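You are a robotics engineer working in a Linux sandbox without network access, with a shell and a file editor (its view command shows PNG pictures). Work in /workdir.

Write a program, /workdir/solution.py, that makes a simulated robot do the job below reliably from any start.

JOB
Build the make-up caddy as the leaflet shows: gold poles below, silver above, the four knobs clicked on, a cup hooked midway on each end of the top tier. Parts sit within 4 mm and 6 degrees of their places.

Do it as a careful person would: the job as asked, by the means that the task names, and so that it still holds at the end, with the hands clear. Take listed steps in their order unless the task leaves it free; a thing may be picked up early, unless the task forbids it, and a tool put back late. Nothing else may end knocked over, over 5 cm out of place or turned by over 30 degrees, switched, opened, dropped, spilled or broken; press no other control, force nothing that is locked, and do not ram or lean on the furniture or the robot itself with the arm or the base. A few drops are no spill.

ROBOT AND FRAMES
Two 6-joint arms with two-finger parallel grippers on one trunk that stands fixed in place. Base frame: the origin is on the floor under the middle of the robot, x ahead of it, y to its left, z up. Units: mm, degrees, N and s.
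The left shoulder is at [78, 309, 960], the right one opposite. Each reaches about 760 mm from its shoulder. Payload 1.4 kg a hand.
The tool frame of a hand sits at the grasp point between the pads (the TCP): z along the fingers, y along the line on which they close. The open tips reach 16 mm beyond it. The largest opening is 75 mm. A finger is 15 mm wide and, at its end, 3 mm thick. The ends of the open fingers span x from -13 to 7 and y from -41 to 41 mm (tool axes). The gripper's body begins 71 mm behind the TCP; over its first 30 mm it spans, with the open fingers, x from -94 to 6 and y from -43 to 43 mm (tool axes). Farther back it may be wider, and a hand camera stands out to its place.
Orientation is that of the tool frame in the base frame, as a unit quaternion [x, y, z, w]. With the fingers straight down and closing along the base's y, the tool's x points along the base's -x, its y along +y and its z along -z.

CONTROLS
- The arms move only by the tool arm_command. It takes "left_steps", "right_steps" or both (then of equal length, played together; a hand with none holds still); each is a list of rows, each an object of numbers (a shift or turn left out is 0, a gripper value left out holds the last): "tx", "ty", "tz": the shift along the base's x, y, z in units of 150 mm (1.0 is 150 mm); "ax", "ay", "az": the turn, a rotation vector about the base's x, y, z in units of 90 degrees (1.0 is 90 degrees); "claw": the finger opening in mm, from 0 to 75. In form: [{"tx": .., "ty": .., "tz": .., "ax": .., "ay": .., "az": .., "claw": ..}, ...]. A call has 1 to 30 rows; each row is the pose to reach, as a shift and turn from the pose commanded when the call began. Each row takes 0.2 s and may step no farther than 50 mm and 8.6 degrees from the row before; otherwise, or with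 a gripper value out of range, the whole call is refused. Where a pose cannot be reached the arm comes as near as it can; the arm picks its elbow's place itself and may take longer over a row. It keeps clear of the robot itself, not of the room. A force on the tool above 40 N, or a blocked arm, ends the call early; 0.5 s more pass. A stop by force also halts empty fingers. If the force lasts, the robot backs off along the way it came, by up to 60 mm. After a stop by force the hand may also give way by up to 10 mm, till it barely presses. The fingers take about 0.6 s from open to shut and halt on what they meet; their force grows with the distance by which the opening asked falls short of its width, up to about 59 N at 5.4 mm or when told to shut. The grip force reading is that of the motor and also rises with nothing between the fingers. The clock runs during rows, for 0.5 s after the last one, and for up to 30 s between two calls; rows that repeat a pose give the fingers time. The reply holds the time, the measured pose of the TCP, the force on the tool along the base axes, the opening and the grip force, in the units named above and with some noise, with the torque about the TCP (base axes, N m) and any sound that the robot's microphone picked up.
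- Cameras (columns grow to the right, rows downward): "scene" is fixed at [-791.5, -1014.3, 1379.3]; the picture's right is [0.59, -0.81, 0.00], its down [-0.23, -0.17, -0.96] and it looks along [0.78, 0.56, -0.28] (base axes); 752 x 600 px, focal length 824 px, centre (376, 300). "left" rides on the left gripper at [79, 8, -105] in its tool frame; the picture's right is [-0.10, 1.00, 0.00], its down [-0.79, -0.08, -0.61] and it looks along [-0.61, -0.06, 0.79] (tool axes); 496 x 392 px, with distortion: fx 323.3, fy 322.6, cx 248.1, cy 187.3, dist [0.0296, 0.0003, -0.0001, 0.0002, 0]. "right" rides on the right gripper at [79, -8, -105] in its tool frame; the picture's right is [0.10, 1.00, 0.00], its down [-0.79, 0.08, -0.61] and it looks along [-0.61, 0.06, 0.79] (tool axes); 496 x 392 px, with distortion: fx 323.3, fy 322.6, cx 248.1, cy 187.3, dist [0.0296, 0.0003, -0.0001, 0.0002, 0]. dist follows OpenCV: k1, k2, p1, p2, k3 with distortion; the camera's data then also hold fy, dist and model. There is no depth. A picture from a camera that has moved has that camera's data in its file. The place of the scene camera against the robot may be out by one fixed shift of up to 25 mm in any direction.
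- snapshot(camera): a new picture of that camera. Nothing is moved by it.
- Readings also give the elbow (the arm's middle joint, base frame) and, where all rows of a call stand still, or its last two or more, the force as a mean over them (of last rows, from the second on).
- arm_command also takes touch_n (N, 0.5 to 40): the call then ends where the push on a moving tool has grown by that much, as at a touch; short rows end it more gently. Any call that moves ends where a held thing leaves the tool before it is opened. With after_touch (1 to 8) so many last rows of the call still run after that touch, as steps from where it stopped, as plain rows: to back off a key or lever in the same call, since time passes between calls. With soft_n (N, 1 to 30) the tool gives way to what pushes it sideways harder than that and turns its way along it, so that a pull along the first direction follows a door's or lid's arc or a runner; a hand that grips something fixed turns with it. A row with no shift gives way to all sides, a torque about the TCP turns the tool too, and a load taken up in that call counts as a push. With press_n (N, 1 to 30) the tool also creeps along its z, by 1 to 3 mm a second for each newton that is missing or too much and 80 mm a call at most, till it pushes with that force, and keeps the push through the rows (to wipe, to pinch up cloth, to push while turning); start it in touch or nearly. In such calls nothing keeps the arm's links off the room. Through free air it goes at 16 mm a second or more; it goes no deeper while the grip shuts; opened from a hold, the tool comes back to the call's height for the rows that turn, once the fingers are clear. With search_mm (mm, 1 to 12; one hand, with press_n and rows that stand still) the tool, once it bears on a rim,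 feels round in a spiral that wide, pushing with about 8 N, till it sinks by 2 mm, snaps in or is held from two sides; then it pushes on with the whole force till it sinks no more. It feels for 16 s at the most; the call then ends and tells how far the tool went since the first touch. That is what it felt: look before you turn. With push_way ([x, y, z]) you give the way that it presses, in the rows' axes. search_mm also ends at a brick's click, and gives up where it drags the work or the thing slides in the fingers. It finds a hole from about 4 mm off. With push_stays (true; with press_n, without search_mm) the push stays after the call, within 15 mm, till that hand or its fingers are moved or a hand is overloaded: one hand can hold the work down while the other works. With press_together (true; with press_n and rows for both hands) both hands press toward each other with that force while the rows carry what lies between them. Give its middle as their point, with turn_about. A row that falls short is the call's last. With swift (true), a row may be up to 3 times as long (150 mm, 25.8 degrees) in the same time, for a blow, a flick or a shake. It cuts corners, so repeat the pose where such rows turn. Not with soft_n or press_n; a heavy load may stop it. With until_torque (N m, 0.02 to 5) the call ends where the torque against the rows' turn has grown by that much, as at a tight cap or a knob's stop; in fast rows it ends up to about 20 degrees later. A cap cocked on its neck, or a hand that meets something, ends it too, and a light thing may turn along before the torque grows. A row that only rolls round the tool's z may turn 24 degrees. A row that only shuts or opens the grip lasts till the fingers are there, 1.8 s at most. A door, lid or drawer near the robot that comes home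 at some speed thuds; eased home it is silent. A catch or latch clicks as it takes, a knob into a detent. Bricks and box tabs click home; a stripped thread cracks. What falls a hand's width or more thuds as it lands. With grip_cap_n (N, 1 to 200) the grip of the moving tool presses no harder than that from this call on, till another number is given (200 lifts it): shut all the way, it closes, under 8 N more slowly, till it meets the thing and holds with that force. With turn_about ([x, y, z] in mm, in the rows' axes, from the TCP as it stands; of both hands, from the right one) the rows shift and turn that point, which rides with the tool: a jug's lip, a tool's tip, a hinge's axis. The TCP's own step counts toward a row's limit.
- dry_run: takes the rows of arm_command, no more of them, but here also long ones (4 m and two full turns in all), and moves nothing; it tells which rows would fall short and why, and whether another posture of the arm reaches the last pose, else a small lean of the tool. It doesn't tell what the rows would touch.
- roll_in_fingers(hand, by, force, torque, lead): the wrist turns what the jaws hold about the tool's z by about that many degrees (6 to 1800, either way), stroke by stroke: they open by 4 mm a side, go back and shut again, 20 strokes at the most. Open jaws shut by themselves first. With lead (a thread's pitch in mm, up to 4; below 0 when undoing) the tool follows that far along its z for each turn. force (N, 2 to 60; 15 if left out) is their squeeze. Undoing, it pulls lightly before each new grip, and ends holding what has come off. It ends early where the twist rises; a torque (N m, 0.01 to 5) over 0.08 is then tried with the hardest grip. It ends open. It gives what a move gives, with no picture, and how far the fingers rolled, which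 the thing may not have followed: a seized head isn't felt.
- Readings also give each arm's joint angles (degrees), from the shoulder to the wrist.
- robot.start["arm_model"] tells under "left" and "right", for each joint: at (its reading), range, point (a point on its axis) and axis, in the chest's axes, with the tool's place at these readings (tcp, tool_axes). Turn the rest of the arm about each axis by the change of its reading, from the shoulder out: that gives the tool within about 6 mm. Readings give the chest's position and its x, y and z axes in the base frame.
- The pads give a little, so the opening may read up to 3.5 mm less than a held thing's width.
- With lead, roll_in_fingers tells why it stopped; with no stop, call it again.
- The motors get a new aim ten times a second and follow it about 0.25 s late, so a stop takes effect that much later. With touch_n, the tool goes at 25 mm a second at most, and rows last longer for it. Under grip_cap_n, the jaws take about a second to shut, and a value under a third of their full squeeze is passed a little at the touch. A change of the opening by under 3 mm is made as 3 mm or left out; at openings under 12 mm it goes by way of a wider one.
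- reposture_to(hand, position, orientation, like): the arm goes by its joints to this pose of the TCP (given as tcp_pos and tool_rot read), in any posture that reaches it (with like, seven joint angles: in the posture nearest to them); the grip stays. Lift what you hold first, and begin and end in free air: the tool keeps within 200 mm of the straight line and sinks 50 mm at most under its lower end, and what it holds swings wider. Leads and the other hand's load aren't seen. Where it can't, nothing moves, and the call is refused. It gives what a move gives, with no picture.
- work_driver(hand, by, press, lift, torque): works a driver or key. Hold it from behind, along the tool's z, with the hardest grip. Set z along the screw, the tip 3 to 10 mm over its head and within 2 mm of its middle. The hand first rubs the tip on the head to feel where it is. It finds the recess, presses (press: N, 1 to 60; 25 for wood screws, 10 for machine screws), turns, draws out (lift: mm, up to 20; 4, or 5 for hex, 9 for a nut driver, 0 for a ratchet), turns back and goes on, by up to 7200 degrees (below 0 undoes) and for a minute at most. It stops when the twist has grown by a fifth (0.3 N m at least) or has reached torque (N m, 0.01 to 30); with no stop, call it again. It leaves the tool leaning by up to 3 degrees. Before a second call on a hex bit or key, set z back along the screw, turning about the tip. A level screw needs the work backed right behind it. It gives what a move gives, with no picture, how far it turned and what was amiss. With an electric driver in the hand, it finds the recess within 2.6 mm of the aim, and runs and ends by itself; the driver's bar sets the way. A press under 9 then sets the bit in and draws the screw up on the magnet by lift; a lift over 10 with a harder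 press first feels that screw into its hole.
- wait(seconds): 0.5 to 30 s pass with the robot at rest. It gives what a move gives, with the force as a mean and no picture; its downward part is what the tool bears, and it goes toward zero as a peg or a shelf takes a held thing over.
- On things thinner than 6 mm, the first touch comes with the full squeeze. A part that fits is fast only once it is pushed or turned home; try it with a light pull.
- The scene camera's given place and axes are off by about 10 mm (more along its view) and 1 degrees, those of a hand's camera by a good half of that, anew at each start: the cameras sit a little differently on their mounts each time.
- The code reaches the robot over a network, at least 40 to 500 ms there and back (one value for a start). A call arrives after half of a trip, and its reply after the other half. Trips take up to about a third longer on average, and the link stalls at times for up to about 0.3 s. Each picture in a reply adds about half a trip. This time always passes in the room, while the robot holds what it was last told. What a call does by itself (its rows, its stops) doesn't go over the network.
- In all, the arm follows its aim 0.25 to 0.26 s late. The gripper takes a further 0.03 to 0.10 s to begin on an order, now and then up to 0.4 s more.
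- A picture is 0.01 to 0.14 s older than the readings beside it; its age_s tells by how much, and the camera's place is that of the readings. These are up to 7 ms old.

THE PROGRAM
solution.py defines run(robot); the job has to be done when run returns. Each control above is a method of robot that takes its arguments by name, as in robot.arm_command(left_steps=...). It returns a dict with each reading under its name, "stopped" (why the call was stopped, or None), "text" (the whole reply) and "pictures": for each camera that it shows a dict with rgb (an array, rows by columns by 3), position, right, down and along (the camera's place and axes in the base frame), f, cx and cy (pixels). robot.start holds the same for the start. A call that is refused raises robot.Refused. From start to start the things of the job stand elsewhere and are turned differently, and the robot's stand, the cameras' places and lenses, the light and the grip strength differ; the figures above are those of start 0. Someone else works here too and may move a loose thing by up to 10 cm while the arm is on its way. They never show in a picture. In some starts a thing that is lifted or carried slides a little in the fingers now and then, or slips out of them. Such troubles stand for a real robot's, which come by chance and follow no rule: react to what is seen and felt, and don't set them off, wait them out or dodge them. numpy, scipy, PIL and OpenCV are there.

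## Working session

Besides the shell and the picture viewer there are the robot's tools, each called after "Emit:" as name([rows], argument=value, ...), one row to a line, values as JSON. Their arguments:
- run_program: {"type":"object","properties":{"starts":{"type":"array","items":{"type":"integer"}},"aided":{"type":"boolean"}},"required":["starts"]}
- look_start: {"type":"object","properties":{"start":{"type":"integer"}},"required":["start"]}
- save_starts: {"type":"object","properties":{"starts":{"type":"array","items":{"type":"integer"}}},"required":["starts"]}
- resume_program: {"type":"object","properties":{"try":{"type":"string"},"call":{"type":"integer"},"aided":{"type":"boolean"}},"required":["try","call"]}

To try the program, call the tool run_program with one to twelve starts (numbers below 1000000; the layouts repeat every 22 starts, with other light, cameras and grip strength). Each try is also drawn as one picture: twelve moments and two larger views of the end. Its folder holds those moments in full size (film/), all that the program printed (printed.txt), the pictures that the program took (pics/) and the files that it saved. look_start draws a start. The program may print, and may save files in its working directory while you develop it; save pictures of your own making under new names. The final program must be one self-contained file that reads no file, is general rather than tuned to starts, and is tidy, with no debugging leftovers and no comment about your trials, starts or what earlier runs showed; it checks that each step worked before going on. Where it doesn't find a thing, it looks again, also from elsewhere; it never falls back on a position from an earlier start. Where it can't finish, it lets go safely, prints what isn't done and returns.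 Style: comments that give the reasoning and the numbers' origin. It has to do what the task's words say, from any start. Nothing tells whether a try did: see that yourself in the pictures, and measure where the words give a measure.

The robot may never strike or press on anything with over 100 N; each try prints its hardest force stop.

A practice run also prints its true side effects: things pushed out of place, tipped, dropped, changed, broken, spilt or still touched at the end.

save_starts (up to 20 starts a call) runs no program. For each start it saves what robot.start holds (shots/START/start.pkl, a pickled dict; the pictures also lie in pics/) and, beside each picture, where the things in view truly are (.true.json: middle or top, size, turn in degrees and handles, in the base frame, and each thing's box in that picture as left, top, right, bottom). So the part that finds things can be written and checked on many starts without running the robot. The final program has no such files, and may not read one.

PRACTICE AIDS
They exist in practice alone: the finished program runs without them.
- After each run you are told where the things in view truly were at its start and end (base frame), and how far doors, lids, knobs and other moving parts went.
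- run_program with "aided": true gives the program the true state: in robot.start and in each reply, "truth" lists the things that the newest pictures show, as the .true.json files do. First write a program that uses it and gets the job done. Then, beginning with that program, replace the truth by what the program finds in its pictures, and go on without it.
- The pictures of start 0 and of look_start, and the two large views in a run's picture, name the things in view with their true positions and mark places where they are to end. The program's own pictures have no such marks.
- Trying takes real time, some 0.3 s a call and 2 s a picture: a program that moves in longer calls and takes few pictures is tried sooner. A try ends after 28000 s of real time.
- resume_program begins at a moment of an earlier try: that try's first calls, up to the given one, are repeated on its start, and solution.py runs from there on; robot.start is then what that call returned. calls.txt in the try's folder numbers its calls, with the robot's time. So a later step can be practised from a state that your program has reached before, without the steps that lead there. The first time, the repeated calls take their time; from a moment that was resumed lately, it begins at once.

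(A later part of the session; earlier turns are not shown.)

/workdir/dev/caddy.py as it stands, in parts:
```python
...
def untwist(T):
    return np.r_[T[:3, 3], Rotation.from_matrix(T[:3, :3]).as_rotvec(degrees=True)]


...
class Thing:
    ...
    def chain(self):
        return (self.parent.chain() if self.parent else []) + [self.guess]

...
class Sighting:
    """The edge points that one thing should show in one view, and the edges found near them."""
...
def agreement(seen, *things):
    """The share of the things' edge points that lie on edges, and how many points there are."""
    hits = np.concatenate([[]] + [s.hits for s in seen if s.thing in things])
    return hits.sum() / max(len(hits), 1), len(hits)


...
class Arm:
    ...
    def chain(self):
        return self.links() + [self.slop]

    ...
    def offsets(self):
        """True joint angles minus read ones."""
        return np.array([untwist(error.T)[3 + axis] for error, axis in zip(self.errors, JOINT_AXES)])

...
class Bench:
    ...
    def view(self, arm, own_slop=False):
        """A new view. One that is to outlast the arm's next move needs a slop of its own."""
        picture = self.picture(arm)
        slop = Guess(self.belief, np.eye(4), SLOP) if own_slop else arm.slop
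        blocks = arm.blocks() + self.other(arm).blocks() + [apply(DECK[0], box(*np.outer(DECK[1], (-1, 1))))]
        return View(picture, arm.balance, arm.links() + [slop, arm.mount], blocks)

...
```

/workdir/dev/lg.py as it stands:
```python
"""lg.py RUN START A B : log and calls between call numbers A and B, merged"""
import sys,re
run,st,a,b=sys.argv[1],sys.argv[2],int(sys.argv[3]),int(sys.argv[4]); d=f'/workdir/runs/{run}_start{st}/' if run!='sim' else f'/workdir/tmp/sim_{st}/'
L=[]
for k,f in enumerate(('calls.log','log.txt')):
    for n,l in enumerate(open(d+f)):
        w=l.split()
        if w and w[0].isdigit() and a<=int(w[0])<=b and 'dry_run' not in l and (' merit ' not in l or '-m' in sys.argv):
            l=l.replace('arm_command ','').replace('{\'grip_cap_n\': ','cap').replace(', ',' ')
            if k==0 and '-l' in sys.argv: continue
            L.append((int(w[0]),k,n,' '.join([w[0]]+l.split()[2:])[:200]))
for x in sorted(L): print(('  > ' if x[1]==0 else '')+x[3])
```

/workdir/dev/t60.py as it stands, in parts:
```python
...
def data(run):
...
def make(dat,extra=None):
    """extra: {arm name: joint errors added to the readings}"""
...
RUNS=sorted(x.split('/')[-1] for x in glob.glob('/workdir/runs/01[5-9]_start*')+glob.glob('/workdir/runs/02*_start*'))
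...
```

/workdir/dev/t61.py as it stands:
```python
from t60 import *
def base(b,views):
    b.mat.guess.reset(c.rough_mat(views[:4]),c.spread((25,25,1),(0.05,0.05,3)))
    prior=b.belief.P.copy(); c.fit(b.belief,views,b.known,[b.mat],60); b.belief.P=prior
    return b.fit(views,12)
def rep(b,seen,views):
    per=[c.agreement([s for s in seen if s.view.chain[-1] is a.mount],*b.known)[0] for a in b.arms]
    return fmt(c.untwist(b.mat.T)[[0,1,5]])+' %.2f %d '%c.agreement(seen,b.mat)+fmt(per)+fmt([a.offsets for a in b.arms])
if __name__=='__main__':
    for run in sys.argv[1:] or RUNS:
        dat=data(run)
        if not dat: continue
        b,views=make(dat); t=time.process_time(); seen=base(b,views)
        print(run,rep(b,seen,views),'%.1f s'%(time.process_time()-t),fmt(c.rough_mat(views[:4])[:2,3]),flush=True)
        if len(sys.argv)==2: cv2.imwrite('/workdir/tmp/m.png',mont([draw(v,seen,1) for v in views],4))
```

View /workdir/tmp/m.png

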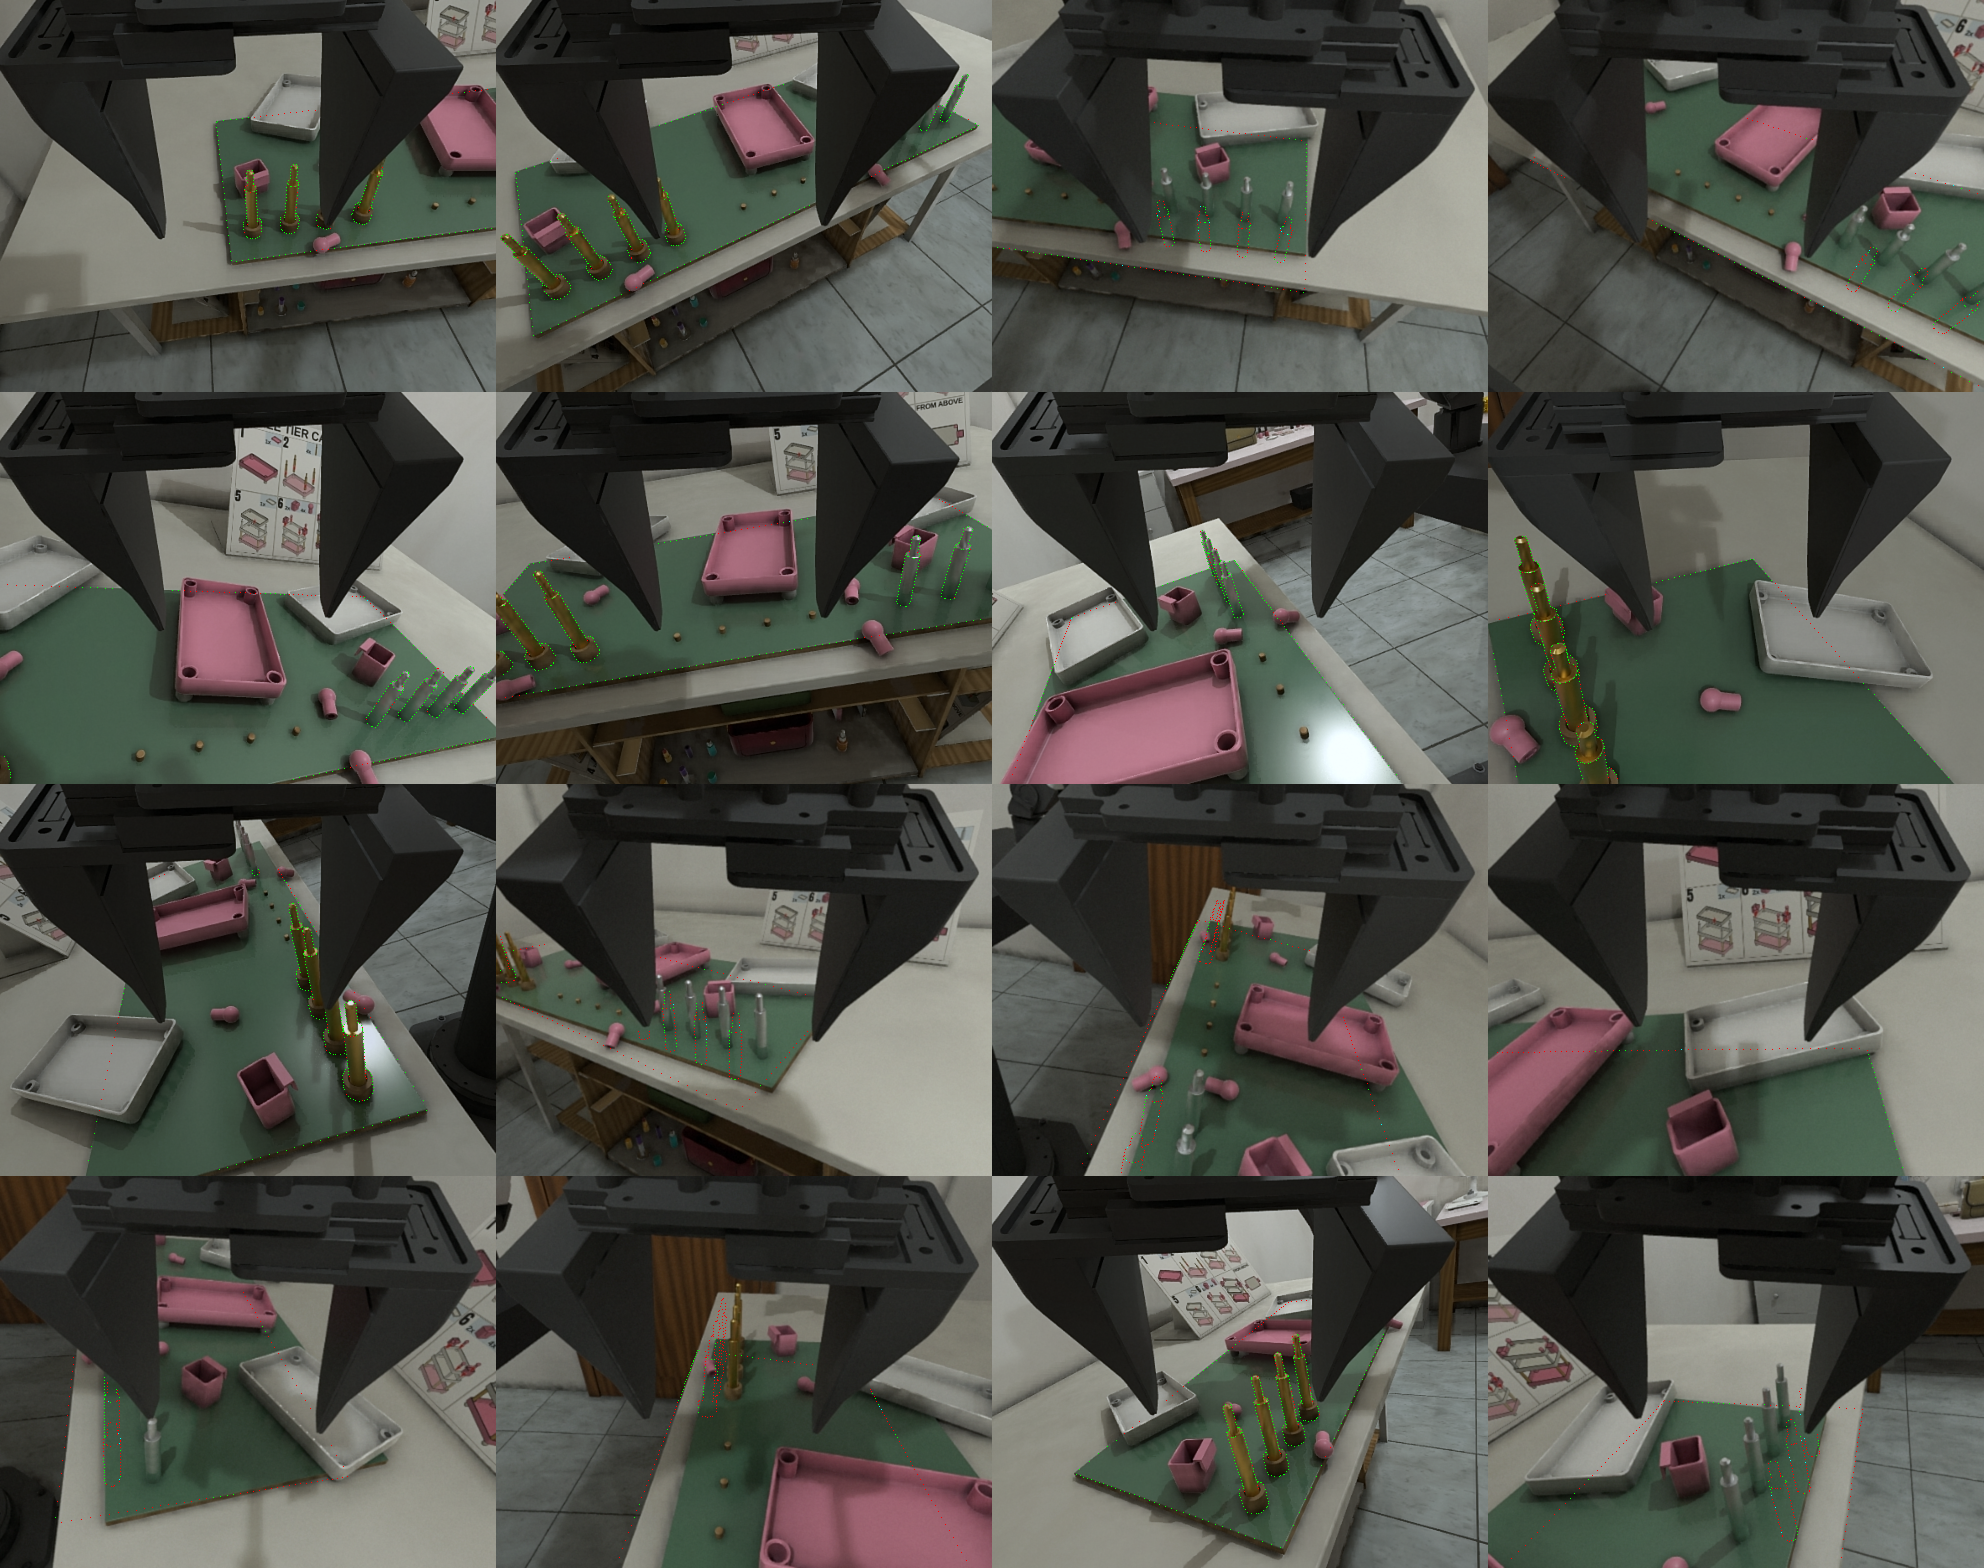

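```bash
cd /workdir; grep -n "GREEN\|PINK\|GOLDEN" dev/src/20_shapes.py; cat > dev/t62.py <<'EOF'
from t61 import *
old=c.Sighting.strength
def gated(self,rise,level,shows_as):
    s=old(self,rise,level,shows_as)
    if self.thing.kind is c.MAT:
        ins=np.maximum(level-rise/2,0)+8
        s=s*np.clip(np.log(ins[...,1]/ins[...,0])/GATE,0.1,1)
    return s
GATE=0.2
rng=np.random.default_rng(int(sys.argv[1])); sc=float(sys.argv[2])
for run in RUNS:
    dat=data(run)
    if not dat: continue
    extra={n:rng.normal(size=6)*sc*np.array([.4,.4,.5,3,1.5,2]) for n in('left','right')}
    out=[]
    for f in (old,gated):
        c.Sighting.strength=f
        b,views=make(dat,extra); seen=base(b,views)
        out.append([c.agreement([s for s in seen if s.view.chain[-1] is a.mount],*b.known)[0] for a in b.arms])
    print(run,fmt(out),fmt([c.untwist(a.stand.T)[0] for a in b.arms]),fmt([a.offsets[3:] for a in b.arms]),'BAD-old'*int(min(out[0])<.62),'BAD-new'*int(min(out[1])<.62),flush=True)
EOF
cd dev; (python3 t62.py 0 0 > ../tmp/a.txt 2>&1 &); python3 t62.py 1 1 > ../tmp/b.txt 2>&1; sleep 5; cat ../tmp/a.txt ../tmp/b.txt
```

```text
132:PINK, GOLDEN, GREEN, DARK = (1.5, -2.0, 0.5), (0.9, 0.4, -1.3), (-1.6, 1.6, 0.0), (-0.4, -0.4, -0.4)
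133:BASE = Kind("base", tray_shape(15.5, BASE_RIM, [(10, 17.5), (10, 41), (8, 41), (6.9, 39.2, BORE), (6.9, 21)]), PINK)
135:GOLD = Kind("gold pole", pole_shape(GOLD_SHOULDER, GOLD_TIP), GOLDEN)
137:KNOB = Kind("knob", knob_shape(), PINK)
138:CUP = Kind("cup", cup_shape(), PINK)
139:MAT = Kind("mat", Shape(square_loft(MAT_X, MAT_Y, 0.1, [(0, -0.1), (0, 0)])), GREEN)
140:HOLDER = Kind("holder", Shape(round_loft([(0, 0), (12.7, 0), (12.7, 18), (0, 18)])), GOLDEN)
141:PEG = Kind("peg", Shape(round_loft([(0, 0), (3.8, 0), (3.8, 8), (0, 8)])), GOLDEN)
016_start15 ((0.80 0.74) (0.76 0.72)) (7.46 -8.84) ([2.6 2.1 -0.5] [-2.1 2.1 2.4])  
016_start23 ((0.87 0.82) (0.85 0.81)) (-4.29 1.93) ([-1.8 0.0 -1.1] [0.2 -1.6 0.6])  
016_start25 ((0.77 0.84) (0.74 0.82)) (0.86 -5.35) ([0.0 -0.1 -0.2] [-1.9 0.7 -2.7])  
016_start26 ((0.86 0.81) (0.83 0.79)) (6.08 -2.67) ([3.3 0.2 0.8] [1.2 0.1 1.3])  
016_start29 ((0.77 0.80) (0.74 0.78)) (9.76 -5.71) ([5.1 -0.6 2.5] [2.0 -1.5 -0.7])  
016_start32 ((0.80 0.83) (0.77 0.80)) (-1.55 1.54) ([0.4 -0.1 -1.7] [0.9 -0.8 2.9])  
016_start34 ((0.88 0.82) (0.86 0.79)) (-12.07 10.90) ([-1.1 -0.1 0.0] [3.7 1.0 2.5])  
016_start5 ((0.77 0.71) (0.75 0.68)) (6.18 -10.35) ([0.9 0.3 2.2] [-2.7 -0.0 0.3])  
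017_start38 ((0.85 0.82) (0.84 0.80)) (-11.23 11.97) ([-1.9 0.4 0.1] [3.2 0.3 1.9])  
017_start48 ((0.80 0.80) (0.77 0.77)) (4.92 -1.57) ([3.3 0.4 0.9] [1.3 0.0 1.5])  
018_start22 ((0.83 0.85) (0.81 0.86)) (-5.72 8.42) ([0.6 -0.1 -2.7] [3.6 -0.1 3.8])  
018_start24 ((0.80 0.76) (0.77 0.74)) (-9.68 0.60) ([-3.9 -0.5 4.8] [-1.9 -0.3 -0.6])  
018_start28 ((0.88 0.73) (0.86 0.70)) (-2.84 1.21) ([-2.4 -2.1 -0.8] [-0.4 -1.3 1.1])  
018_start30 ((0.85 0.26) (0.84 0.79)) (-12.84 2.63) ([-2.3 2.4 3.5] [0.8 -0.9 -2.1]) BAD-old 
018_start31 ((0.80 0.75) (0.78 0.72)) (2.11 -2.97) ([1.6 -2.0 -0.8] [1.3 -0.5 -1.5])  
018_start33 ((0.85 0.83) (0.82 0.82)) (-1.43 3.93) ([-0.2 -0.2 -3.8] [1.1 -0.9 -2.0])  
018_start37 ((0.83 0.81) (0.81 0.79)) (6.34 -8.24) ([2.6 2.2 -0.2] [-2.3 2.0 2.3])  
018_start39 ((0.81 0.82) (0.79 0.81)) (-8.40 -2.05) ([-3.8 0.3 -1.3] [-2.0 -1.4 -0.8])  
018_start41 ((0.73 0.78) (0.71 0.73)) (-2.69 0.55) ([-0.9 -1.7 1.0] [0.9 -2.9 -2.3])  
016_start15 ((0.80 0.74) (0.76 0.72)) (6.58 -9.59) ([6.4 0.8 -1.4] [-3.0 2.1 1.3])  
016_start23 ((0.87 0.82) (0.85 0.80)) (-3.95 -0.43) ([-3.4 -0.0 -0.5] [1.0 -3.5 -1.4])  
016_start25 ((0.17 0.84) (0.16 0.82)) (16.92 -27.84) ([1.1 0.6 -0.4] [-7.9 -0.2 -4.1]) BAD-old BAD-new
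016_start26 ((0.86 0.81) (0.83 0.79)) (5.93 -4.51) ([3.0 2.0 2.1] [0.9 0.0 2.3])  
016_start29 ((0.77 0.80) (0.74 0.79)) (7.35 -4.86) ([7.4 -1.7 3.5] [1.9 0.4 -0.1])  
016_start32 ((0.80 0.83) (0.77 0.80)) (-2.38 1.43) ([3.9 -0.4 -0.8] [0.5 -2.6 3.5])  
016_start34 ((0.88 0.81) (0.86 0.79)) (-15.12 6.12) ([-3.8 0.4 2.9] [2.9 3.4 4.9])  
016_start5 ((0.77 0.71) (0.75 0.68)) (4.18 -8.47) ([1.0 -0.3 1.2] [-1.9 -1.6 4.8])  
017_start38 ((0.85 0.83) (0.84 0.80)) (-12.03 10.71) ([-2.7 1.4 -1.6] [1.9 1.6 4.8])  
017_start48 ((0.80 0.80) (0.77 0.77)) (0.69 -2.10) ([3.0 0.6 -0.8] [0.1 1.6 0.2])  
018_start22 ((0.83 0.85) (0.81 0.86)) (-5.66 9.46) ([-0.7 -3.9 -0.8] [5.3 0.5 2.8])  
018_start24 ((0.80 0.76) (0.77 0.73)) (-9.65 -0.00) ([-1.3 -0.1 6.6] [-6.0 -0.2 -0.5])  
018_start28 ((0.88 0.73) (0.86 0.70)) (-5.43 1.11) ([-3.6 -2.5 1.5] [2.5 -0.7 -2.1])  
018_start30 ((0.85 0.80) (0.84 0.79)) (-10.64 1.97) ([-1.9 1.1 3.9] [-1.3 -3.9 -2.6])  
018_start31 ((0.80 0.75) (0.78 0.72)) (6.68 -3.27) ([1.3 -2.0 -1.1] [4.9 -1.4 -4.0])  
018_start33 ((0.84 0.19) (0.82 0.82)) (-8.83 -4.27) ([-8.5 -1.6 -1.5] [1.0 -0.2 -4.4]) BAD-old 
018_start37 ((0.22 0.81) (0.20 0.79)) (69.72 -67.85) ([7.2 0.6 -0.3] [-8.5 3.6 1.7]) BAD-old BAD-new
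018_start39 ((0.81 0.82) (0.79 0.81)) (-10.62 -4.67) ([-9.1 1.7 -0.7] [-0.2 -1.3 1.5])  
018_start41 ((0.73 0.78) (0.71 0.74)) (-1.06 0.61) ([-1.0 -1.3 -0.5] [2.6 -1.0 -3.4])  
018_start60 ((0.85 0.80) (0.84 0.78)) (-12.98 6.96) ([-3.0 0.8 4.0] [1.2 1.2 3.8])  
```

```bash
cd /workdir; python3 dev/lg.py 018 24 590 720 | cut -c1-190 | grep -v "merit\|dry_run" | head -150
```

```text
  > 590 right 3 [0.0 0.0 0.0 0.0 0.0 0.0] 0.0 cap200} [290.8 -293.3 803.0] F [-0.4 -1.0 0.6] w 12.6 53.5
590 width 12.60 14.00
  > 591 right 6 [0.6 0.1 60.6 -0.0 0.0 0.0] [291.8 -293.3 862.5] F [-0.7 -0.5 -0.6] w 12.6 53.6
592 look ((silver pole 0.94))
592 held [-0.8 0.3 -0.8 0.3 1.9 0.1] 12.60
592 watch -0.02 152 [-48.9 228.9 98.0] False
  > 594 left 11 [-17.2 -74.2 -11.9 -10.3 6.8 -54.0] [362.6 23.6 967.7] F [-0.7 0.1 -0.1] w 33.7 0.0
  > 595 left 3 [0.0 0.0 0.0 0.0 0.0 0.0] 75.0 cap200} [361.7 23.5 967.0] F [-1.6 1.2 -0.6] w 74.6 0.0
596 look ((tier 0.71))
  > 598 right 12 [81.4 203.1 118.8 -3.1 -1.0 -59.9] [371.6 -89.9 981.1] F [-1.2 -1.1 -1.4] w 12.6 52.8
600 look ((silver pole 0.88) (tier 0.73))
600 hover [-0.6 0.3 -0.3 0.2 0.9 -0.0]
  > 601 right 3 [1.6 -1.2 -12.0 -0.1 0.3 -0.3] [373.3 -90.8 970.6] F [-0.5 -0.3 0.7] w 12.6 53.0
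  > 602 right 3 [0.0 -0.2 -12.0 0.1 0.4 -0.0] [373.3 -92.1 958.4] F [-0.3 0.2 -0.5] w 12.6 52.4
  > 603 right 2 [0.0 1.2 -6.0 0.4 -0.1 0.2] [373.5 -91.1 952.3] F [0.1 -0.4 -0.1] w 12.6 53.5
  > 604 right 1 [-0.2 0.2 -2.1 0.4 -0.1 0.1] [373.5 -90.8 949.1] F [0.7 0.6 0.3] w 12.6 53.4
606 look ((silver pole 0.87) (tier 0.75))
606 watched 37.48 182.13
606 gap 12 [-0.3 0.8 26.7 -0.0 0.0 -0.0] [-0.7 0.7 -0.7 -0.1 0.2 -0.0]
  > 607 right 2 [0.3 -0.8 -6.0 0.0 -0.0 -0.1] [373.7 -92.0 943.6] F [0.3 -1.1 1.1] w 12.6 53.1
  > 608 right 1 [0.1 0.2 -2.0 -0.1 -0.0 0.0] [374.1 -91.8 942.7] F [-0.2 0.4 1.0] w 12.6 53.3
  > 609 right 1 [-0.3 0.0 -1.1 -0.2 0.1 -0.1] [373.8 -91.3 940.1] F [-0.6 -1.3 0.1] w 12.6 52.8
611 look ((silver pole 0.81) (tier 0.81))
611 watched 35.00 173.91
611 gap 3 [0.6 0.4 18.3 0.2 0.0 -0.0] [0.6 -0.1 0.3 0.1 0.0 -0.0]
  > 612 right 1 [-0.6 -0.2 1.2 -0.2 -0.0 0.1] [374.0 -90.2 941.3] F [0.3 0.6 -0.1] w 12.6 53.0
  > 613 right 1 [-0.8 -0.9 0.1 -0.3 0.0 -0.1] [373.8 -90.7 942.2] F [1.2 0.0 -0.4] w 12.6 52.7
  > 614 right 1 [-0.5 -0.3 -0.6 -0.0 0.1 0.1] [373.8 -90.7 942.2] F [-0.2 0.0 -0.4] w 12.6 53.0
  > 615 right 1 [-0.3 -0.2 -0.4 -0.0 0.0 0.0] [372.8 -91.5 940.7] F [0.7 0.1 -0.8] w 12.6 52.9
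  > 616 right 2 [0.4 0.4 -5.0 0.1 -0.1 0.1] [371.9 -92.3 936.5] F [0.3 0.5 -0.5] w 12.6 53.0
616 push [-1.2 -1.2 -4.2 -0.3 0.3 -0.2] 944.19 [0.3 0.5 -0.5] 0.82
  > 617 right 2 [1.2 1.2 -5.1 0.3 -0.3 0.2] [373.2 -91.8 931.9] F [-0.1 0.2 0.1] w 12.6 52.6
617 push [0.1 -0.8 -4.5 0.1 -0.2 0.1] 939.66 [-0.1 0.2 0.1] 1.30
  > 618 right 2 [-0.2 0.8 -5.0 -0.1 0.2 -0.1] [372.7 -90.6 926.1] F [0.3 -0.2 0.5] w 12.6 53.1
618 push [-0.3 0.4 -5.8 -0.1 -0.1 0.2] 933.83 [0.3 -0.2 0.5] 0.45
  > 619 right 2 [0.3 -0.4 -5.0 0.1 0.1 -0.2] [372.6 -91.0 921.5] F [-0.2 0.6 0.0] w 12.6 52.6
619 push [-0.3 -0.0 -4.6 -0.1 0.3 -0.1] 929.21 [-0.2 0.6 0.0] 0.85
  > 620 right 2 [0.3 0.1 -5.1 0.1 -0.3 0.1] [375.9 -89.4 920.1] F [-1.6 -1.3 7.1] w 12.6 53.2
620 push [2.9 1.4 -1.3 0.4 -0.8 -0.2] 927.91 [-1.6 -1.3 7.1] 4.51
  > 621 right 1 [-1.9 -1.5 7.5 -0.4 0.3 -0.0] [372.7 -91.3 922.1] F [-0.4 -0.7 -1.1] w 12.6 52.9
621 eased [-0.1 -0.5 0.1 -0.2 -0.1 0.0] [-0.4 -0.7 -1.1] True
  > 622 right 3 [0.0 0.0 0.0 0.0 0.0 0.0] 34.0 cap200} [372.7 -91.0 922.5] F [0.0 -0.9 -0.7] w 33.6 0.1
  > 623 right 5 [0.6 -0.4 59.1 0.0 0.0 0.0] [373.7 -92.1 981.0] F [-0.6 0.5 -0.3] w 33.6 0.1
625 look ((silver pole 0.85))
625 seated [0.0 -0.6 -0.6 0.4 -0.4 0.0]
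626 done silver pole 4 cpu 134.55 rss 365
626 == upper tier
626 prepare cup [363.7 -351.6 776.5] False 0.30
626 prepare cup [223.3 238.6 762.6] False 0.39
626 prepare knob [384.3 265.4 763.4] False 0.05
626 prepare knob [373.7 -173.5 764.0] False 0.07
626 prepare knob [616.6 -161.2 755.3] False 0.36
626 prepare knob [373.0 439.1 753.8] False 0.06
626 direct (0.59) right
  > 627 right 3 [0.0 0.0 0.0 0.0 0.0 0.0] 22.0 cap200} [373.5 -91.3 981.5] F [0.7 0.2 -0.9] w 21.6 0.1
  > 629 right 17 [162.4 -330.2 -167.0 1.1 1.2 -14.7] [534.5 -422.9 816.9] F [0.9 0.2 0.5] w 21.6 0.0
630 look ((tier 0.75))
630 pick tier [0.3 0.1 0.0 0.0 0.0 0.1]
  > 631 right 3 [1.8 0.4 -12.0 0.0 -0.4 0.2] [537.4 -421.7 804.6] F [0.3 -0.4 0.1] w 21.6 0.0
  > 632 right 2 [-1.0 -0.3 -8.0 0.2 -0.1 0.1] [535.3 -423.1 796.3] F [-0.6 0.5 0.1] w 21.6 0.0
  > 633 right 1 [1.1 1.1 -4.7 0.0 -0.2 0.0] [536.5 -420.8 791.5] F [-0.9 0.4 0.2] w 21.6 0.1
634 look ((tier 0.90))
634 pick tier [0.4 0.1 0.0 -0.0 0.0 0.0]
  > 635 right 3 [0.1 -1.0 -12.0 -0.4 0.2 -0.3] [537.0 -421.7 779.9] F [-0.4 -1.4 0.5] w 21.6 0.1
  > 636 right 2 [-0.6 -0.1 -6.0 0.1 0.1 0.1] [535.7 -421.9 773.4] F [-0.1 -0.2 0.3] w 21.6 0.1
  > 637 right 1 [0.7 0.1 -3.7 0.1 -0.1 0.1] [536.1 -423.1 769.6] F [-1.5 0.7 1.6] w 21.6 0.0
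  > 638 right 1 [0.3 1.3 0.1 -0.2 -0.0 0.2] [538.0 -421.4 770.0] F [-1.5 0.3 0.6] w 21.6 0.0
  > 639 right 1 [-1.2 -0.3 -0.2 -0.1 0.2 -0.2] [536.9 -421.2 769.2] F [-0.2 0.4 -0.2] w 21.6 0.0
639 at [-0.5 -0.6 0.5 -0.0 -0.0 -0.1] [-0.2 0.4 -0.2]
  > 640 right 3 [0.0 0.0 0.0 0.0 0.0 0.0] 0.0 cap200} [536.9 -421.5 769.2] F [-0.7 -0.5 0.4] w 2.5 53.5
640 width 2.50 2.00
  > 641 right 4 [0.4 0.1 45.6 -0.0 0.0 0.0] [534.5 -421.4 810.8] F [-1.1 0.4 -3.0] w 2.5 52.6
  > 642 right 1 [2.7 0.1 3.9 0.1 -0.6 0.0] [536.7 -422.7 814.7] F [2.3 0.3 -1.8] w 2.5 52.6
643 held [-0.9 -0.1 -1.2 0.5 0.1 -0.1] 2.50
643 watch 0.04 225 [-121.7 163.7 141.9] False
  > 645 left 6 [17.0 59.7 67.6 23.8 -6.6 16.8] [379.4 82.6 1034.4] F [0.9 -1.1 0.6] w 74.6 0.0
646 look ((tier 0.88))
  > 648 right 21 [-110.2 320.9 187.7 -1.0 -0.4 -0.2] [615.9 -357.9 987.8] F [-0.6 -0.1 -0.3] w 0.0 40.8 stopped in row 6 (right hand): the held thing left the tool; the commanded pose is now
648 TROUBLE upper tier the tier slipped out of the right hand
649 done upper tier cpu 137.70 rss 365
  > 651 right 11 [-96.3 -14.6 -97.2 -26.6 28.9 47.5] [520.2 -372.7 892.2] F [-1.8 -0.2 -0.7] w 0.0 40.8
  > 652 right 3 [0.0 0.0 0.0 0.0 0.0 0.0] 75.0 cap200} [518.3 -371.7 890.4] F [2.1 1.0 0.9] w 75.0 0.1
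  > 655 right 10 [-93.3 7.9 3.4 26.6 13.2 -48.7] [425.5 -364.1 893.0] F [-0.9 0.1 -0.6] w 75.0 0.0
  > 658 right 12 [37.8 145.5 -50.1 -4.6 8.7 -65.8] [463.9 -219.3 844.8] F [-0.4 0.1 0.5] w 75.0 0.0
  > 661 right 12 [123.5 -24.3 65.3 32.8 10.6 -62.8] [587.9 -243.0 909.8] F [0.8 0.7 0.0] w 75.0 0.0
  > 664 left 8 [179.6 -84.0 -120.6 -11.5 -5.9 -27.2] [557.1 -0.2 915.1] F [-0.5 -0.3 0.4] w 74.6 0.1
  > 667 left 18 [-289.1 430.4 94.9 9.8 38.2 101.6] [272.1 428.5 1008.2] F [0.6 1.2 0.0] w 74.6 0.1
  > 669 right 9 [-38.1 92.3 -14.2 -18.1 -1.9 45.5] [549.0 -150.1 896.0] F [2.6 0.5 -0.5] w 75.0 0.0
670 review knob 0.67 None
670 == upper tier
670 prepare cup [363.6 -351.7 776.5] False 0.30
670 prepare cup [223.1 238.6 762.6] False 0.39
670 prepare knob [384.1 265.3 763.4] False 0.05
670 prepare knob [373.6 -173.5 764.0] False 0.07
670 prepare knob [616.5 -161.2 755.6] False 0.09
670 prepare knob [372.7 439.0 753.9] False 0.06
670 direct (0.42) left
  > 671 left 3 [0.0 0.0 0.0 0.0 0.0 0.0] 22.0 cap200} [270.8 428.7 1008.0] F [0.0 -0.8 -0.9] w 22.3 0.1
  > 673 left 21 [102.7 -428.2 -6.2 -32.2 -41.1 -106.3] [372.3 2.5 1002.6] F [1.2 -0.2 1.8] w 22.3 0.0
674 refit tier 0.49 108 0.64 106 2.04 16.52
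674 look ((tier 0.63))
674 pick tier [5.8 1.4 -1.3 -0.1 -0.3 -0.5]
  > 675 left 3 [6.9 0.2 -12.0 -0.3 0.0 -0.7] [379.1 2.3 990.6] F [0.7 -0.6 1.0] w 22.3 0.1
  > 676 left 2 [-0.4 0.3 -8.3 -0.1 -0.5 -0.5] [378.3 1.7 982.3] F [-1.1 0.3 0.7] w 22.3 0.0
  > 677 left 1 [0.4 0.9 -5.0 -0.1 -0.1 0.4] [378.8 2.9 975.6] F [1.4 -0.4 0.6] w 22.3 0.0
678 kept tier 0.35 97 0.33 211 92.66 -2.59
678 look ((tier 0.37))
678 TROUBLE upper tier the tier is not where it was
679 done upper tier cpu 143.01 rss 365
  > 680 left 3 [0.0 0.0 0.0 0.0 0.0 0.0] 22.0 cap200} [379.3 3.4 975.6] F [1.8 -0.1 0.1] w 22.3 0.0
  > 681 left 3 [0.2 0.2 26.9 -0.0 0.0 -0.0] [379.8 2.0 1002.8] F [-0.7 -0.4 -0.2] w 22.3 0.0
  > 683 left 12 [0.5 159.4 -18.8 35.4 -1.9 14.8] [381.6 160.9 985.8] F [0.8 -0.7 -0.2] w 22.3 0.1
  > 684 left 3 [0.0 0.0 0.0 0.0 0.0 0.0] 75.0 cap200} [380.6 160.7 985.2] F [-0.5 0.5 -0.5] w 75.0 0.1
  > 687 left 18 [-90.8 -170.2 -12.1 -2.4 1.3 111.2] [290.4 -9.2 973.3] F [-0.8 2.5 -0.4] w 75.0 0.1
  > 690 left 16 [-21.3 439.0 37.0 -4.7 8.4 -10.8] [269.6 431.5 1009.4] F [0.2 1.2 1.3] w 75.0 0.1
  > 692 right 30 [-142.5 40.8 93.5 17.0 -0.4 -172.1] [406.8 -111.9 988.4] F [1.2 0.3 1.0] w 75.0 0.2
  > 695 right 9 [39.9 -56.8 -65.2 27.0 8.7 -30.7] [445.6 -167.9 922.9] F [1.7 0.5 1.1] w 75.0 0.1
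  > 698 left 19 [250.6 -248.8 -99.0 -17.3 -22.8 -120.2] [516.9 183.3 910.9] F [-3.0 0.3 -1.2] w 75.0 0.2
  > 701 left 14 [-204.9 -42.8 -19.1 -5.8 -7.5 56.0] [314.1 139.2 891.4] F [0.3 -0.5 0.5] w 75.0 0.0
702 kept tier 0.43 375 0.43 363 4.15 -3.00
702 review gold pole 0.17 [-0.6 0.3 -0.5 0.1 -0.1 0.0]
702 review gold pole 0.53 [-0.1 1.0 -0.4 0.7 -0.4 -0.0]
702 review gold pole 0.52 [-0.3 -0.3 -0.7 -0.4 0.1 0.0]
702 review gold pole 0.35 [-0.2 -0.2 0.0 -0.4 -0.1 0.0]
702 review silver pole 0.78 [-0.4 -0.4 0.3 0.2 0.3 0.0]
702 review silver pole 0.87 [-0.5 -0.2 -0.3 -0.2 0.1 -0.0]
702 review silver pole 0.82 [-0.6 -0.3 -0.3 0.3 -0.2 0.0]
702 review silver pole 0.84 [-0.6 0.4 -0.3 0.1 0.1 0.0]
702 review base 0.80 [-0.8 -1.5 0.3 -0.1 0.1 -0.1]
702 review tier 0.44 None
702 review tier 0.91 [0.0 0.3 -0.0 0.1 -0.2 -0.1]
702 find tier 0 [429.6 -1.3 761.3]
702 find tier 0.03 [426.3 -86.8 754.9]
702 find tier 0.15 [319.0 23.2 748.8]
702 find tier 0.17 [432.8 85.5 762.2]
702 find tier 0.10 [308.1 -70.5 753.5]
702 == upper tier
702 prepare cup [363.7 -351.7 776.5] False 0.30
702 prepare cup [223.2 238.6 762.6] False 0.39
702 prepare knob [384.1 265.4 763.4] False 0.05
702 prepare knob [373.7 -173.5 763.9] False 0.06
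702 prepare knob [616.6 -161.2 755.6] False 0.09
702 prepare knob [372.8 439.0 753.8] False 0.06
702 direct (0.34) right
  > 703 right 3 [0.0 0.0 0.0 0.0 0.0 0.0] 22.0 cap200} [446.4 -166.6 923.4] F [-0.9 0.3 0.7] w 21.8 0.1
  > 705 right 9 [-73.4 170.9 81.3 33.8 5.1 -0.5] [373.6 2.7 1003.0] F [1.9 0.5 0.6] w 21.8 0.1
706 refit tier 0.32 146 0.46 149 5.92 19.95
706 look ((tier 0.46))
706 pick tier [-6.5 2.2 0.2 -0.3 0.5 0.8]
  > 707 right 3 [-7.2 3.2 -12.0 -0.3 -0.1 1.0] [365.7 6.7 992.6] F [1.5 1.1 0.0] w 21.8 0.1
```

```bash
cd /workdir; python3 dev/lg.py 018 28 60 215 -l | cut -c1-170 | head -120
```

```text
60 mat [456.8 -42.1 754.1 0.0 0.0 -1.5] (0.70 1591) ([0.2 0.1 0.2 -2.3 -2.1 -0.9] [-0.2 0.3 -0.1 -0.4 -1.3 1.1])
60 find base 0.88 [513.4 39.5 754.9]
60 find tier 0.83 [534.1 -309.4 755.1]
60 find tier 0 [518.5 53.6 756.6]
60 find tier 0.88 [630.4 223.2 754.5]
60 find cup 0.75 [415.1 -306.3 755.4]
60 find cup 0.81 [412.2 187.3 755.0]
60 find knob 0.65 [451.2 -180.3 762.9]
60 find knob 0.70 [359.6 126.7 762.2]
60 find knob 0.63 [460.4 281.8 763.0]
60 find knob 0.61 [680.0 -90.7 759.2]
61 done survey cpu 35.23 rss 368
61 == base
61 site [432.5 -1.5 754.1] 0.60
61 prepare cup [414.6 -302.3 777.7] False 0.22
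61 prepare cup [414.9 189.0 777.3] False 0.40
61 prepare knob [468.7 -176.1 764.9] False 0.30
61 prepare knob [348.3 112.8 764.3] True 0.57
61 detour 1.58 right [419.2 -362.5 761.9]
65 look ((knob 0.77))
65 pick knob [-0.0 -0.0 -0.3 -0.6 0.5 -0.1]
69 look ((knob 0.65))
69 pick knob [-0.3 0.1 -0.5 -0.9 0.8 0.1]
72 at [0.7 -1.3 0.2 -0.2 0.2 -0.1] [-1.8 -3.5 9.0]
73 width 18.90 21.00
75 kept knob 0.55 24 0.50 24 0.00 -1.28
75 look ((knob 0.15))
75 TROUBLE base the knob is not where it was
76 done base cpu 39.58 rss 368
80 dry run says no
83 dry run says no
100 review gold pole 0.90 None
100 review gold pole 0.84 None
100 review gold pole 0.82 None
100 review base 0.85 None
100 review cup 0.80 None
100 == base
100 site [432.0 -0.9 754.0] 0.17
100 prepare knob [274.3 -440.0 1002.1] False 0.00
100 detour 1.25 right [395.6 -366.6 761.8]
103 kept knob 0.48 25 0.55 25 4.77 1.78
104 push [0.2 0.6 -5.2 0.1 0.0 0.4] 809.23 [-0.1 0.3 -0.1] -0.22
105 push [0.3 -0.2 -4.8 0.1 -0.3 -0.0] 804.46 [-0.4 0.5 0.3] -0.06
106 push [0.9 0.9 -5.5 0.3 0.0 -0.3] 799.09 [-1.4 1.0 0.9] -0.56
107 push [-0.3 0.4 -3.9 0.3 0.2 -0.4] 795.29 [0.3 -0.1 1.3] 0.52
108 push [-0.1 0.1 -4.9 -0.0 -0.1 -0.2] 790.46 [-0.3 0.9 -0.2] 0.54
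109 push [0.4 -0.4 -5.9 0.0 -0.1 0.1] 784.58 [-1.6 0.5 1.2] -0.36
110 push [0.5 -0.5 -3.9 -0.2 -0.3 0.3] 780.73 [-0.4 -1.1 0.1] 0.71
111 push [0.3 -0.1 -5.6 0.2 0.1 0.2] 775.12 [-1.3 -0.4 -0.2] 0.12
112 push [1.2 0.8 -2.6 0.1 -0.0 -0.1] 772.56 [-0.6 -4.2 10.4] 2.48
112 down [1.3 0.8 1.9 0.1 -0.0 -0.1] [-0.6 -4.2 10.4]
115 look ((knob 0.80))
115 rests [0.1 2.0 0.0 -0.1 -0.0 -0.8]
115 prepare cup [413.7 -301.8 777.9] False 0.22
115 prepare cup [414.5 189.4 777.2] False 0.39
115 prepare knob [468.0 -175.7 765.0] False 0.30
115 prepare knob [469.5 267.0 765.0] False 0.05
115 prepare knob [679.9 -72.7 757.5] False inf
115 detour 6.69 right [367.6 -182.6 761.9]
118 kept knob 0.48 85 0.53 80 3.13 3.92
118 look ((knob 0.48))
118 pick knob [-0.0 0.5 0.2 -0.8 0.0 -0.1]
123 kept knob 0.37 81 0.44 78 3.38 5.48
123 look ((knob 0.38))
123 TROUBLE base the knob is not where it was
124 done base cpu 52.02 rss 368
149 review base 0.91 None
149 review knob 0.68 None
149 == base
149 site [432.0 -0.9 754.1] 0.17
149 prepare cup [414.1 -301.7 777.9] False 0.22
149 prepare cup [414.5 189.5 777.2] False 0.39
149 prepare knob [468.3 -175.6 765.0] False 0.29
149 prepare knob [389.2 -381.0 763.8] False 0.14
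149 prepare knob [469.5 267.2 765.0] False 0.05
149 prepare knob [680.5 -72.3 757.6] False inf
149 detour 6.73 right [433.0 -231.3 761.8]
153 refit knob 0.60 88 0.73 90 3.26 11.29
153 look ((knob 0.71))
153 pick knob [-3.9 -0.8 -0.7 1.0 -0.9 -9.2]
157 refit knob 0.27 90 0.53 89 4.55 23.54
157 look ((knob 0.53))
157 pick knob [-8.1 2.2 -2.0 2.0 -1.8 -17.5]
157 TROUBLE base the knob has moved
158 done base cpu 56.29 rss 368
161 == base
161 site [432.1 -0.8 754.1] 0.17
161 prepare cup [414.2 -301.7 777.8] False 0.22
161 prepare cup [414.6 189.5 777.1] False 0.39
161 prepare knob [468.4 -175.5 765.0] False 0.29
161 prepare knob [389.4 -380.9 763.7] False 0.14
161 prepare knob [469.6 267.2 764.9] False 0.05
161 prepare knob [677.7 -71.2 756.4] False 1.96
161 direct (0.45) left
165 look ((base 0.95))
165 pick base [0.3 0.1 -0.2 0.0 0.0 -0.1]
169 look ((base 0.94))
169 pick base [0.4 -0.0 -0.2 0.0 0.1 -0.1]
172 at [-0.8 -0.1 -0.4 0.4 0.0 0.0] [-0.2 -0.5 1.4]
173 width 2.60 2.00
176 held [0.5 -0.0 -0.0 0.3 -0.2 -0.1] 2.60
187 push [1.2 0.5 -5.0 -0.1 -0.4 0.2] 798.75 [0.2 0.2 -1.5] -0.11
188 push [-0.0 0.0 -4.0 -0.1 -0.3 0.0] 794.34 [1.4 -0.8 2.2] 0.82
188 down [0.2 -0.1 -0.9 -0.1 -0.3 0.0] [1.4 -0.8 2.2]
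191 look ((base 0.92))
191 rests [0.8 -0.5 0.0 0.0 -0.1 0.1]
192 done base cpu 59.29 rss 368
192 == gold pole 1
192 prepare cup [414.5 -301.7 777.6] False 0.22
192 prepare cup [414.8 189.6 776.9] False 0.39
192 prepare knob [468.7 -175.5 764.8] False 0.30
192 prepare knob [389.7 -380.9 763.5] False 0.14
192 prepare knob [469.8 267.3 764.7] False 0.05
192 prepare knob [678.0 -71.1 756.2] False 2.06
192 direct (0.04 0.21 0.54 0.92) right
198 look ((gold pole 0.90))
198 pick gold pole [0.7 0.1 -0.0 0.0 -0.1 -0.0]
205 look ((gold pole 0.79))
205 pick gold pole [0.6 -0.0 -0.1 0.0 -0.0 0.0]
208 at [-0.5 -0.3 -0.2 -0.0 0.2 0.1] [-0.7 0.0 0.2]
```

```bash
cd /workdir; python3 dev/lg.py 018 28 640 730 -l | cut -c1-170 | head -90; sed -n '1p' runs/018_start28/truth.log; grep "^65[0-9]\|^72[23]" runs/018_start28/truth.log | head -3
```

```text
640 at [-0.0 -0.5 0.7 -0.2 -0.0 0.0] [0.1 -1.3 0.0]
641 width 12.80 14.00
643 look ((silver pole 0.93))
643 held [-2.1 -0.0 -1.5 0.3 -0.1 -0.5] 12.80
643 watch -0.14 195 [11.6 -237.2 107.5] False
646 look ((tier 0.88))
650 TROUBLE silver pole 3 the silver pole slipped out of the left hand
651 done silver pole 3 cpu 169.18 rss 368
672 review gold pole 0.39 [-0.3 1.4 -0.5 1.0 0.5 -0.0]
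672 review gold pole 0.43 [-0.4 0.5 -1.0 0.7 0.1 -0.0]
672 review silver pole 0.88 [-0.2 0.3 -0.8 0.6 0.1 0.0]
672 review base 0.73 [0.8 0.3 0.0 -0.3 0.1 -0.0]
672 review tier 0.92 [-0.2 -0.2 0.1 0.1 -0.1 0.1]
672 review cup 0.90 None
672 review knob 0.77 None
672 find silver pole 0.64 [391.2 -88.7 762.9]
672 == silver pole 3
672 direct (inf 1.03) right
676 look ((silver pole 0.88))
676 pick silver pole [-0.2 0.2 0.0 0.0 0.0 0.0]
681 look ((silver pole 0.85))
681 pick silver pole [-0.1 0.3 -0.0 0.0 0.1 -0.0]
684 at [-0.4 -0.1 -0.3 -0.2 0.2 -0.2] [-0.5 0.0 -0.2]
685 width 12.50 14.00
687 look ((silver pole 0.93))
687 held [0.1 -0.0 -0.1 0.1 1.6 0.2] 12.50
687 watch 0.01 193 [-188.0 149.5 129.4] False
690 look ((tier 0.88))
694 look ((silver pole 0.87) (tier 0.89))
694 hover [-0.0 0.0 0.2 0.2 0.5 0.3]
699 look ((silver pole 0.92) (tier 0.86))
699 watched 33.00 327.85
699 gap 12 [-0.1 -1.2 29.1 -0.4 0.3 -0.0] [0.7 -0.8 -0.6 -0.2 0.2 -0.0]
704 look ((silver pole 0.93) (tier 0.87))
704 watched 33.00 305.68
704 gap 3 [0.2 -0.5 16.6 0.2 -0.1 0.0] [0.5 -0.8 -1.0 -0.0 -0.1 0.0]
708 look ((silver pole 0.91) (tier 0.87))
708 watched 33.00 328.69
708 gap 3 [1.6 1.4 22.9 0.0 -0.1 0.0] [-0.3 0.2 0.7 -0.1 0.1 -0.0]
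711 push [0.4 -0.5 -2.9 0.0 -0.2 0.1] 945.21 [0.0 0.0 0.6] 2.09
712 push [0.3 0.4 -3.4 -0.1 0.0 0.2] 941.79 [0.5 -0.2 -0.1] 3.66
713 push [-0.4 -0.6 -5.8 -0.0 -0.1 0.1] 936.02 [0.9 0.7 0.4] 2.87
714 push [-0.7 0.5 -5.0 0.0 -0.1 0.2] 931.00 [-0.3 -0.3 0.7] 2.86
715 push [0.8 0.9 -3.0 0.4 -0.4 -0.1] 928.00 [-0.7 -0.4 2.2] 4.87
716 push [2.5 1.7 -1.1 0.7 -0.7 -0.3] 926.99 [-0.9 -0.7 6.1] 8.83
717 eased [1.4 0.8 0.7 0.2 -0.4 0.0] [0.3 1.9 -0.7] True
721 look ((silver pole 0.84))
721 seated [0.0 0.7 -0.1 0.3 0.4 0.0]
722 done silver pole 3 cpu 190.73 rss 368
722 == silver pole 4
722 direct (inf) left
722 detour inf left [360.4 -154.1 760.7]
722 TROUBLE silver pole 4 no grasp brings the silver pole to its place
723 done silver pole 4 cpu 192.27 rss 368
723 == silver pole 4
723 direct (inf) left
723 detour inf left [569.0 50.2 760.7]
723 TROUBLE silver pole 4 no grasp brings the silver pole to its place
724 done silver pole 4 cpu 194.14 rss 368
724 == silver pole 4
724 direct (inf) left
724 detour inf left [498.5 -358.4 760.7]
724 TROUBLE silver pole 4 no grasp brings the silver pole to its place
725 done silver pole 4 cpu 195.84 rss 368
725 == silver pole 4
725 direct (inf) left
725 detour inf left [556.7 -392.2 760.7]
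725 TROUBLE silver pole 4 no grasp brings the silver pole to its place
726 done silver pole 4 cpu 197.51 rss 368
726 == silver pole 4
726 direct (inf) left
726 detour inf left [543.8 -84.6 760.7]
726 TROUBLE silver pole 4 no grasp brings the silver pole to its place
727 done silver pole 4 cpu 199.33 rss 368
727 == silver pole 4
727 direct (inf) left
727 detour inf left [585.3 -72.9 760.7]
727 TROUBLE silver pole 4 no grasp brings the silver pole to its place
728 done silver pole 4 cpu 201.11 rss 368
728 == silver pole 4
728 direct (inf) left
728 detour inf left [506.2 -306.3 760.7]
728 TROUBLE silver pole 4 no grasp brings the silver pole to its place
729 done silver pole 4 cpu 202.88 rss 368
729 == silver pole 4
729 direct (inf) left
729 detour inf left [572.2 -46.7 760.7]
729 TROUBLE silver pole 4 no grasp brings the silver pole to its place
730 done silver pole 4 cpu 204.63 rss 368
730 LIMIT
61 survey | base [508 46 775] y-3 t0 | tier [624 229 766] y-157 t4 | tier [531 -303 767] y-91 t0 | gold [343 311 813] y-91 t0 | silver [329 -379 797] y-91 t0 | gold [342 259 813] y-91 t0 | silver [330 -327 797] y-91 t0 | gold [341 207 813] y-91 t0 | silver [331 -275 797] y-91 t0 | gold [340 155 813] y-91 t0 | silver [332 -223 797] y-91 t0 | cup [408 195 776] y-63 t0 | cup [411 -296 776] y-1 t0 | knob [463 273 764] y123 t83 | knob [342 118 764] y51 t83 | knob [677 -65 754] y-166 t82
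651 silver pole 3 | base [428 5 775] y-91 t0 | tier [624 229 766] y-157 t4 | tier [428 5 877] y-91 t0 | gold [477 92 833] y-46 t0 | silver [329 -379 797] y-91 t0 | gold [381 94 833] y-17 t0 | silver [380 -238 797] y-79 t0 | gold [378 -82 833] y-74 t0 | silver [474 -84 919] y-136 t0 | gold [474 -84 833] y-105 t0 | silver [478 92 919] y-61 t0 | cup [408 195 776] y-63 t0 | cup [411 -296 776] y-1 t0 | knob [463 273 764] y123 t83 | knob [386 -377 764] y59 t83 | knob [573 -218 763] y-83 t82
722 silver pole 3 | base [428 5 775] y-91 t0 | tier [624 229 766] y-157 t4 | tier [428 5 877] y-91 t0 | gold [477 92 833] y-46 t0 | silver [382 94 920] y-91 t0 | gold [381 94 833] y-17 t0 | silver [380 -238 797] y-79 t0 | gold [378 -82 833] y-75 t0 | silver [474 -84 919] y-136 t0 | gold [474 -84 833] y-105 t0 | silver [477 92 920] y-61 t0 | cup [408 195 776] y-63 t0 | cup [411 -296 776] y-1 t0 | knob [463 273 764] y123 t83 | knob [386 -377 764] y59 t83 | knob [573 -218 763] y-83 t82
723 silver pole 4 | base [428 5 775] y-91 t0 | tier [624 229 766] y-157 t4 | tier [428 5 877] y-91 t0 | gold [477 92 833] y-46 t0 | silver [382 94 920] y-91 t0 | gold [381 94 833] y-17 t0 | silver [380 -238 797] y-79 t0 | gold [378 -82 833] y-75 t0 | silver [474 -84 919] y-136 t0 | gold [474 -84 833] y-105 t0 | silver [477 92 920] y-61 t0 | cup [408 195 776] y-63 t0 | cup [411 -296 776] y-1 t0 | knob [463 273 764] y123 t83 | knob [386 -377 764] y59 t83 | knob [573 -218 763] y-83 t82
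```

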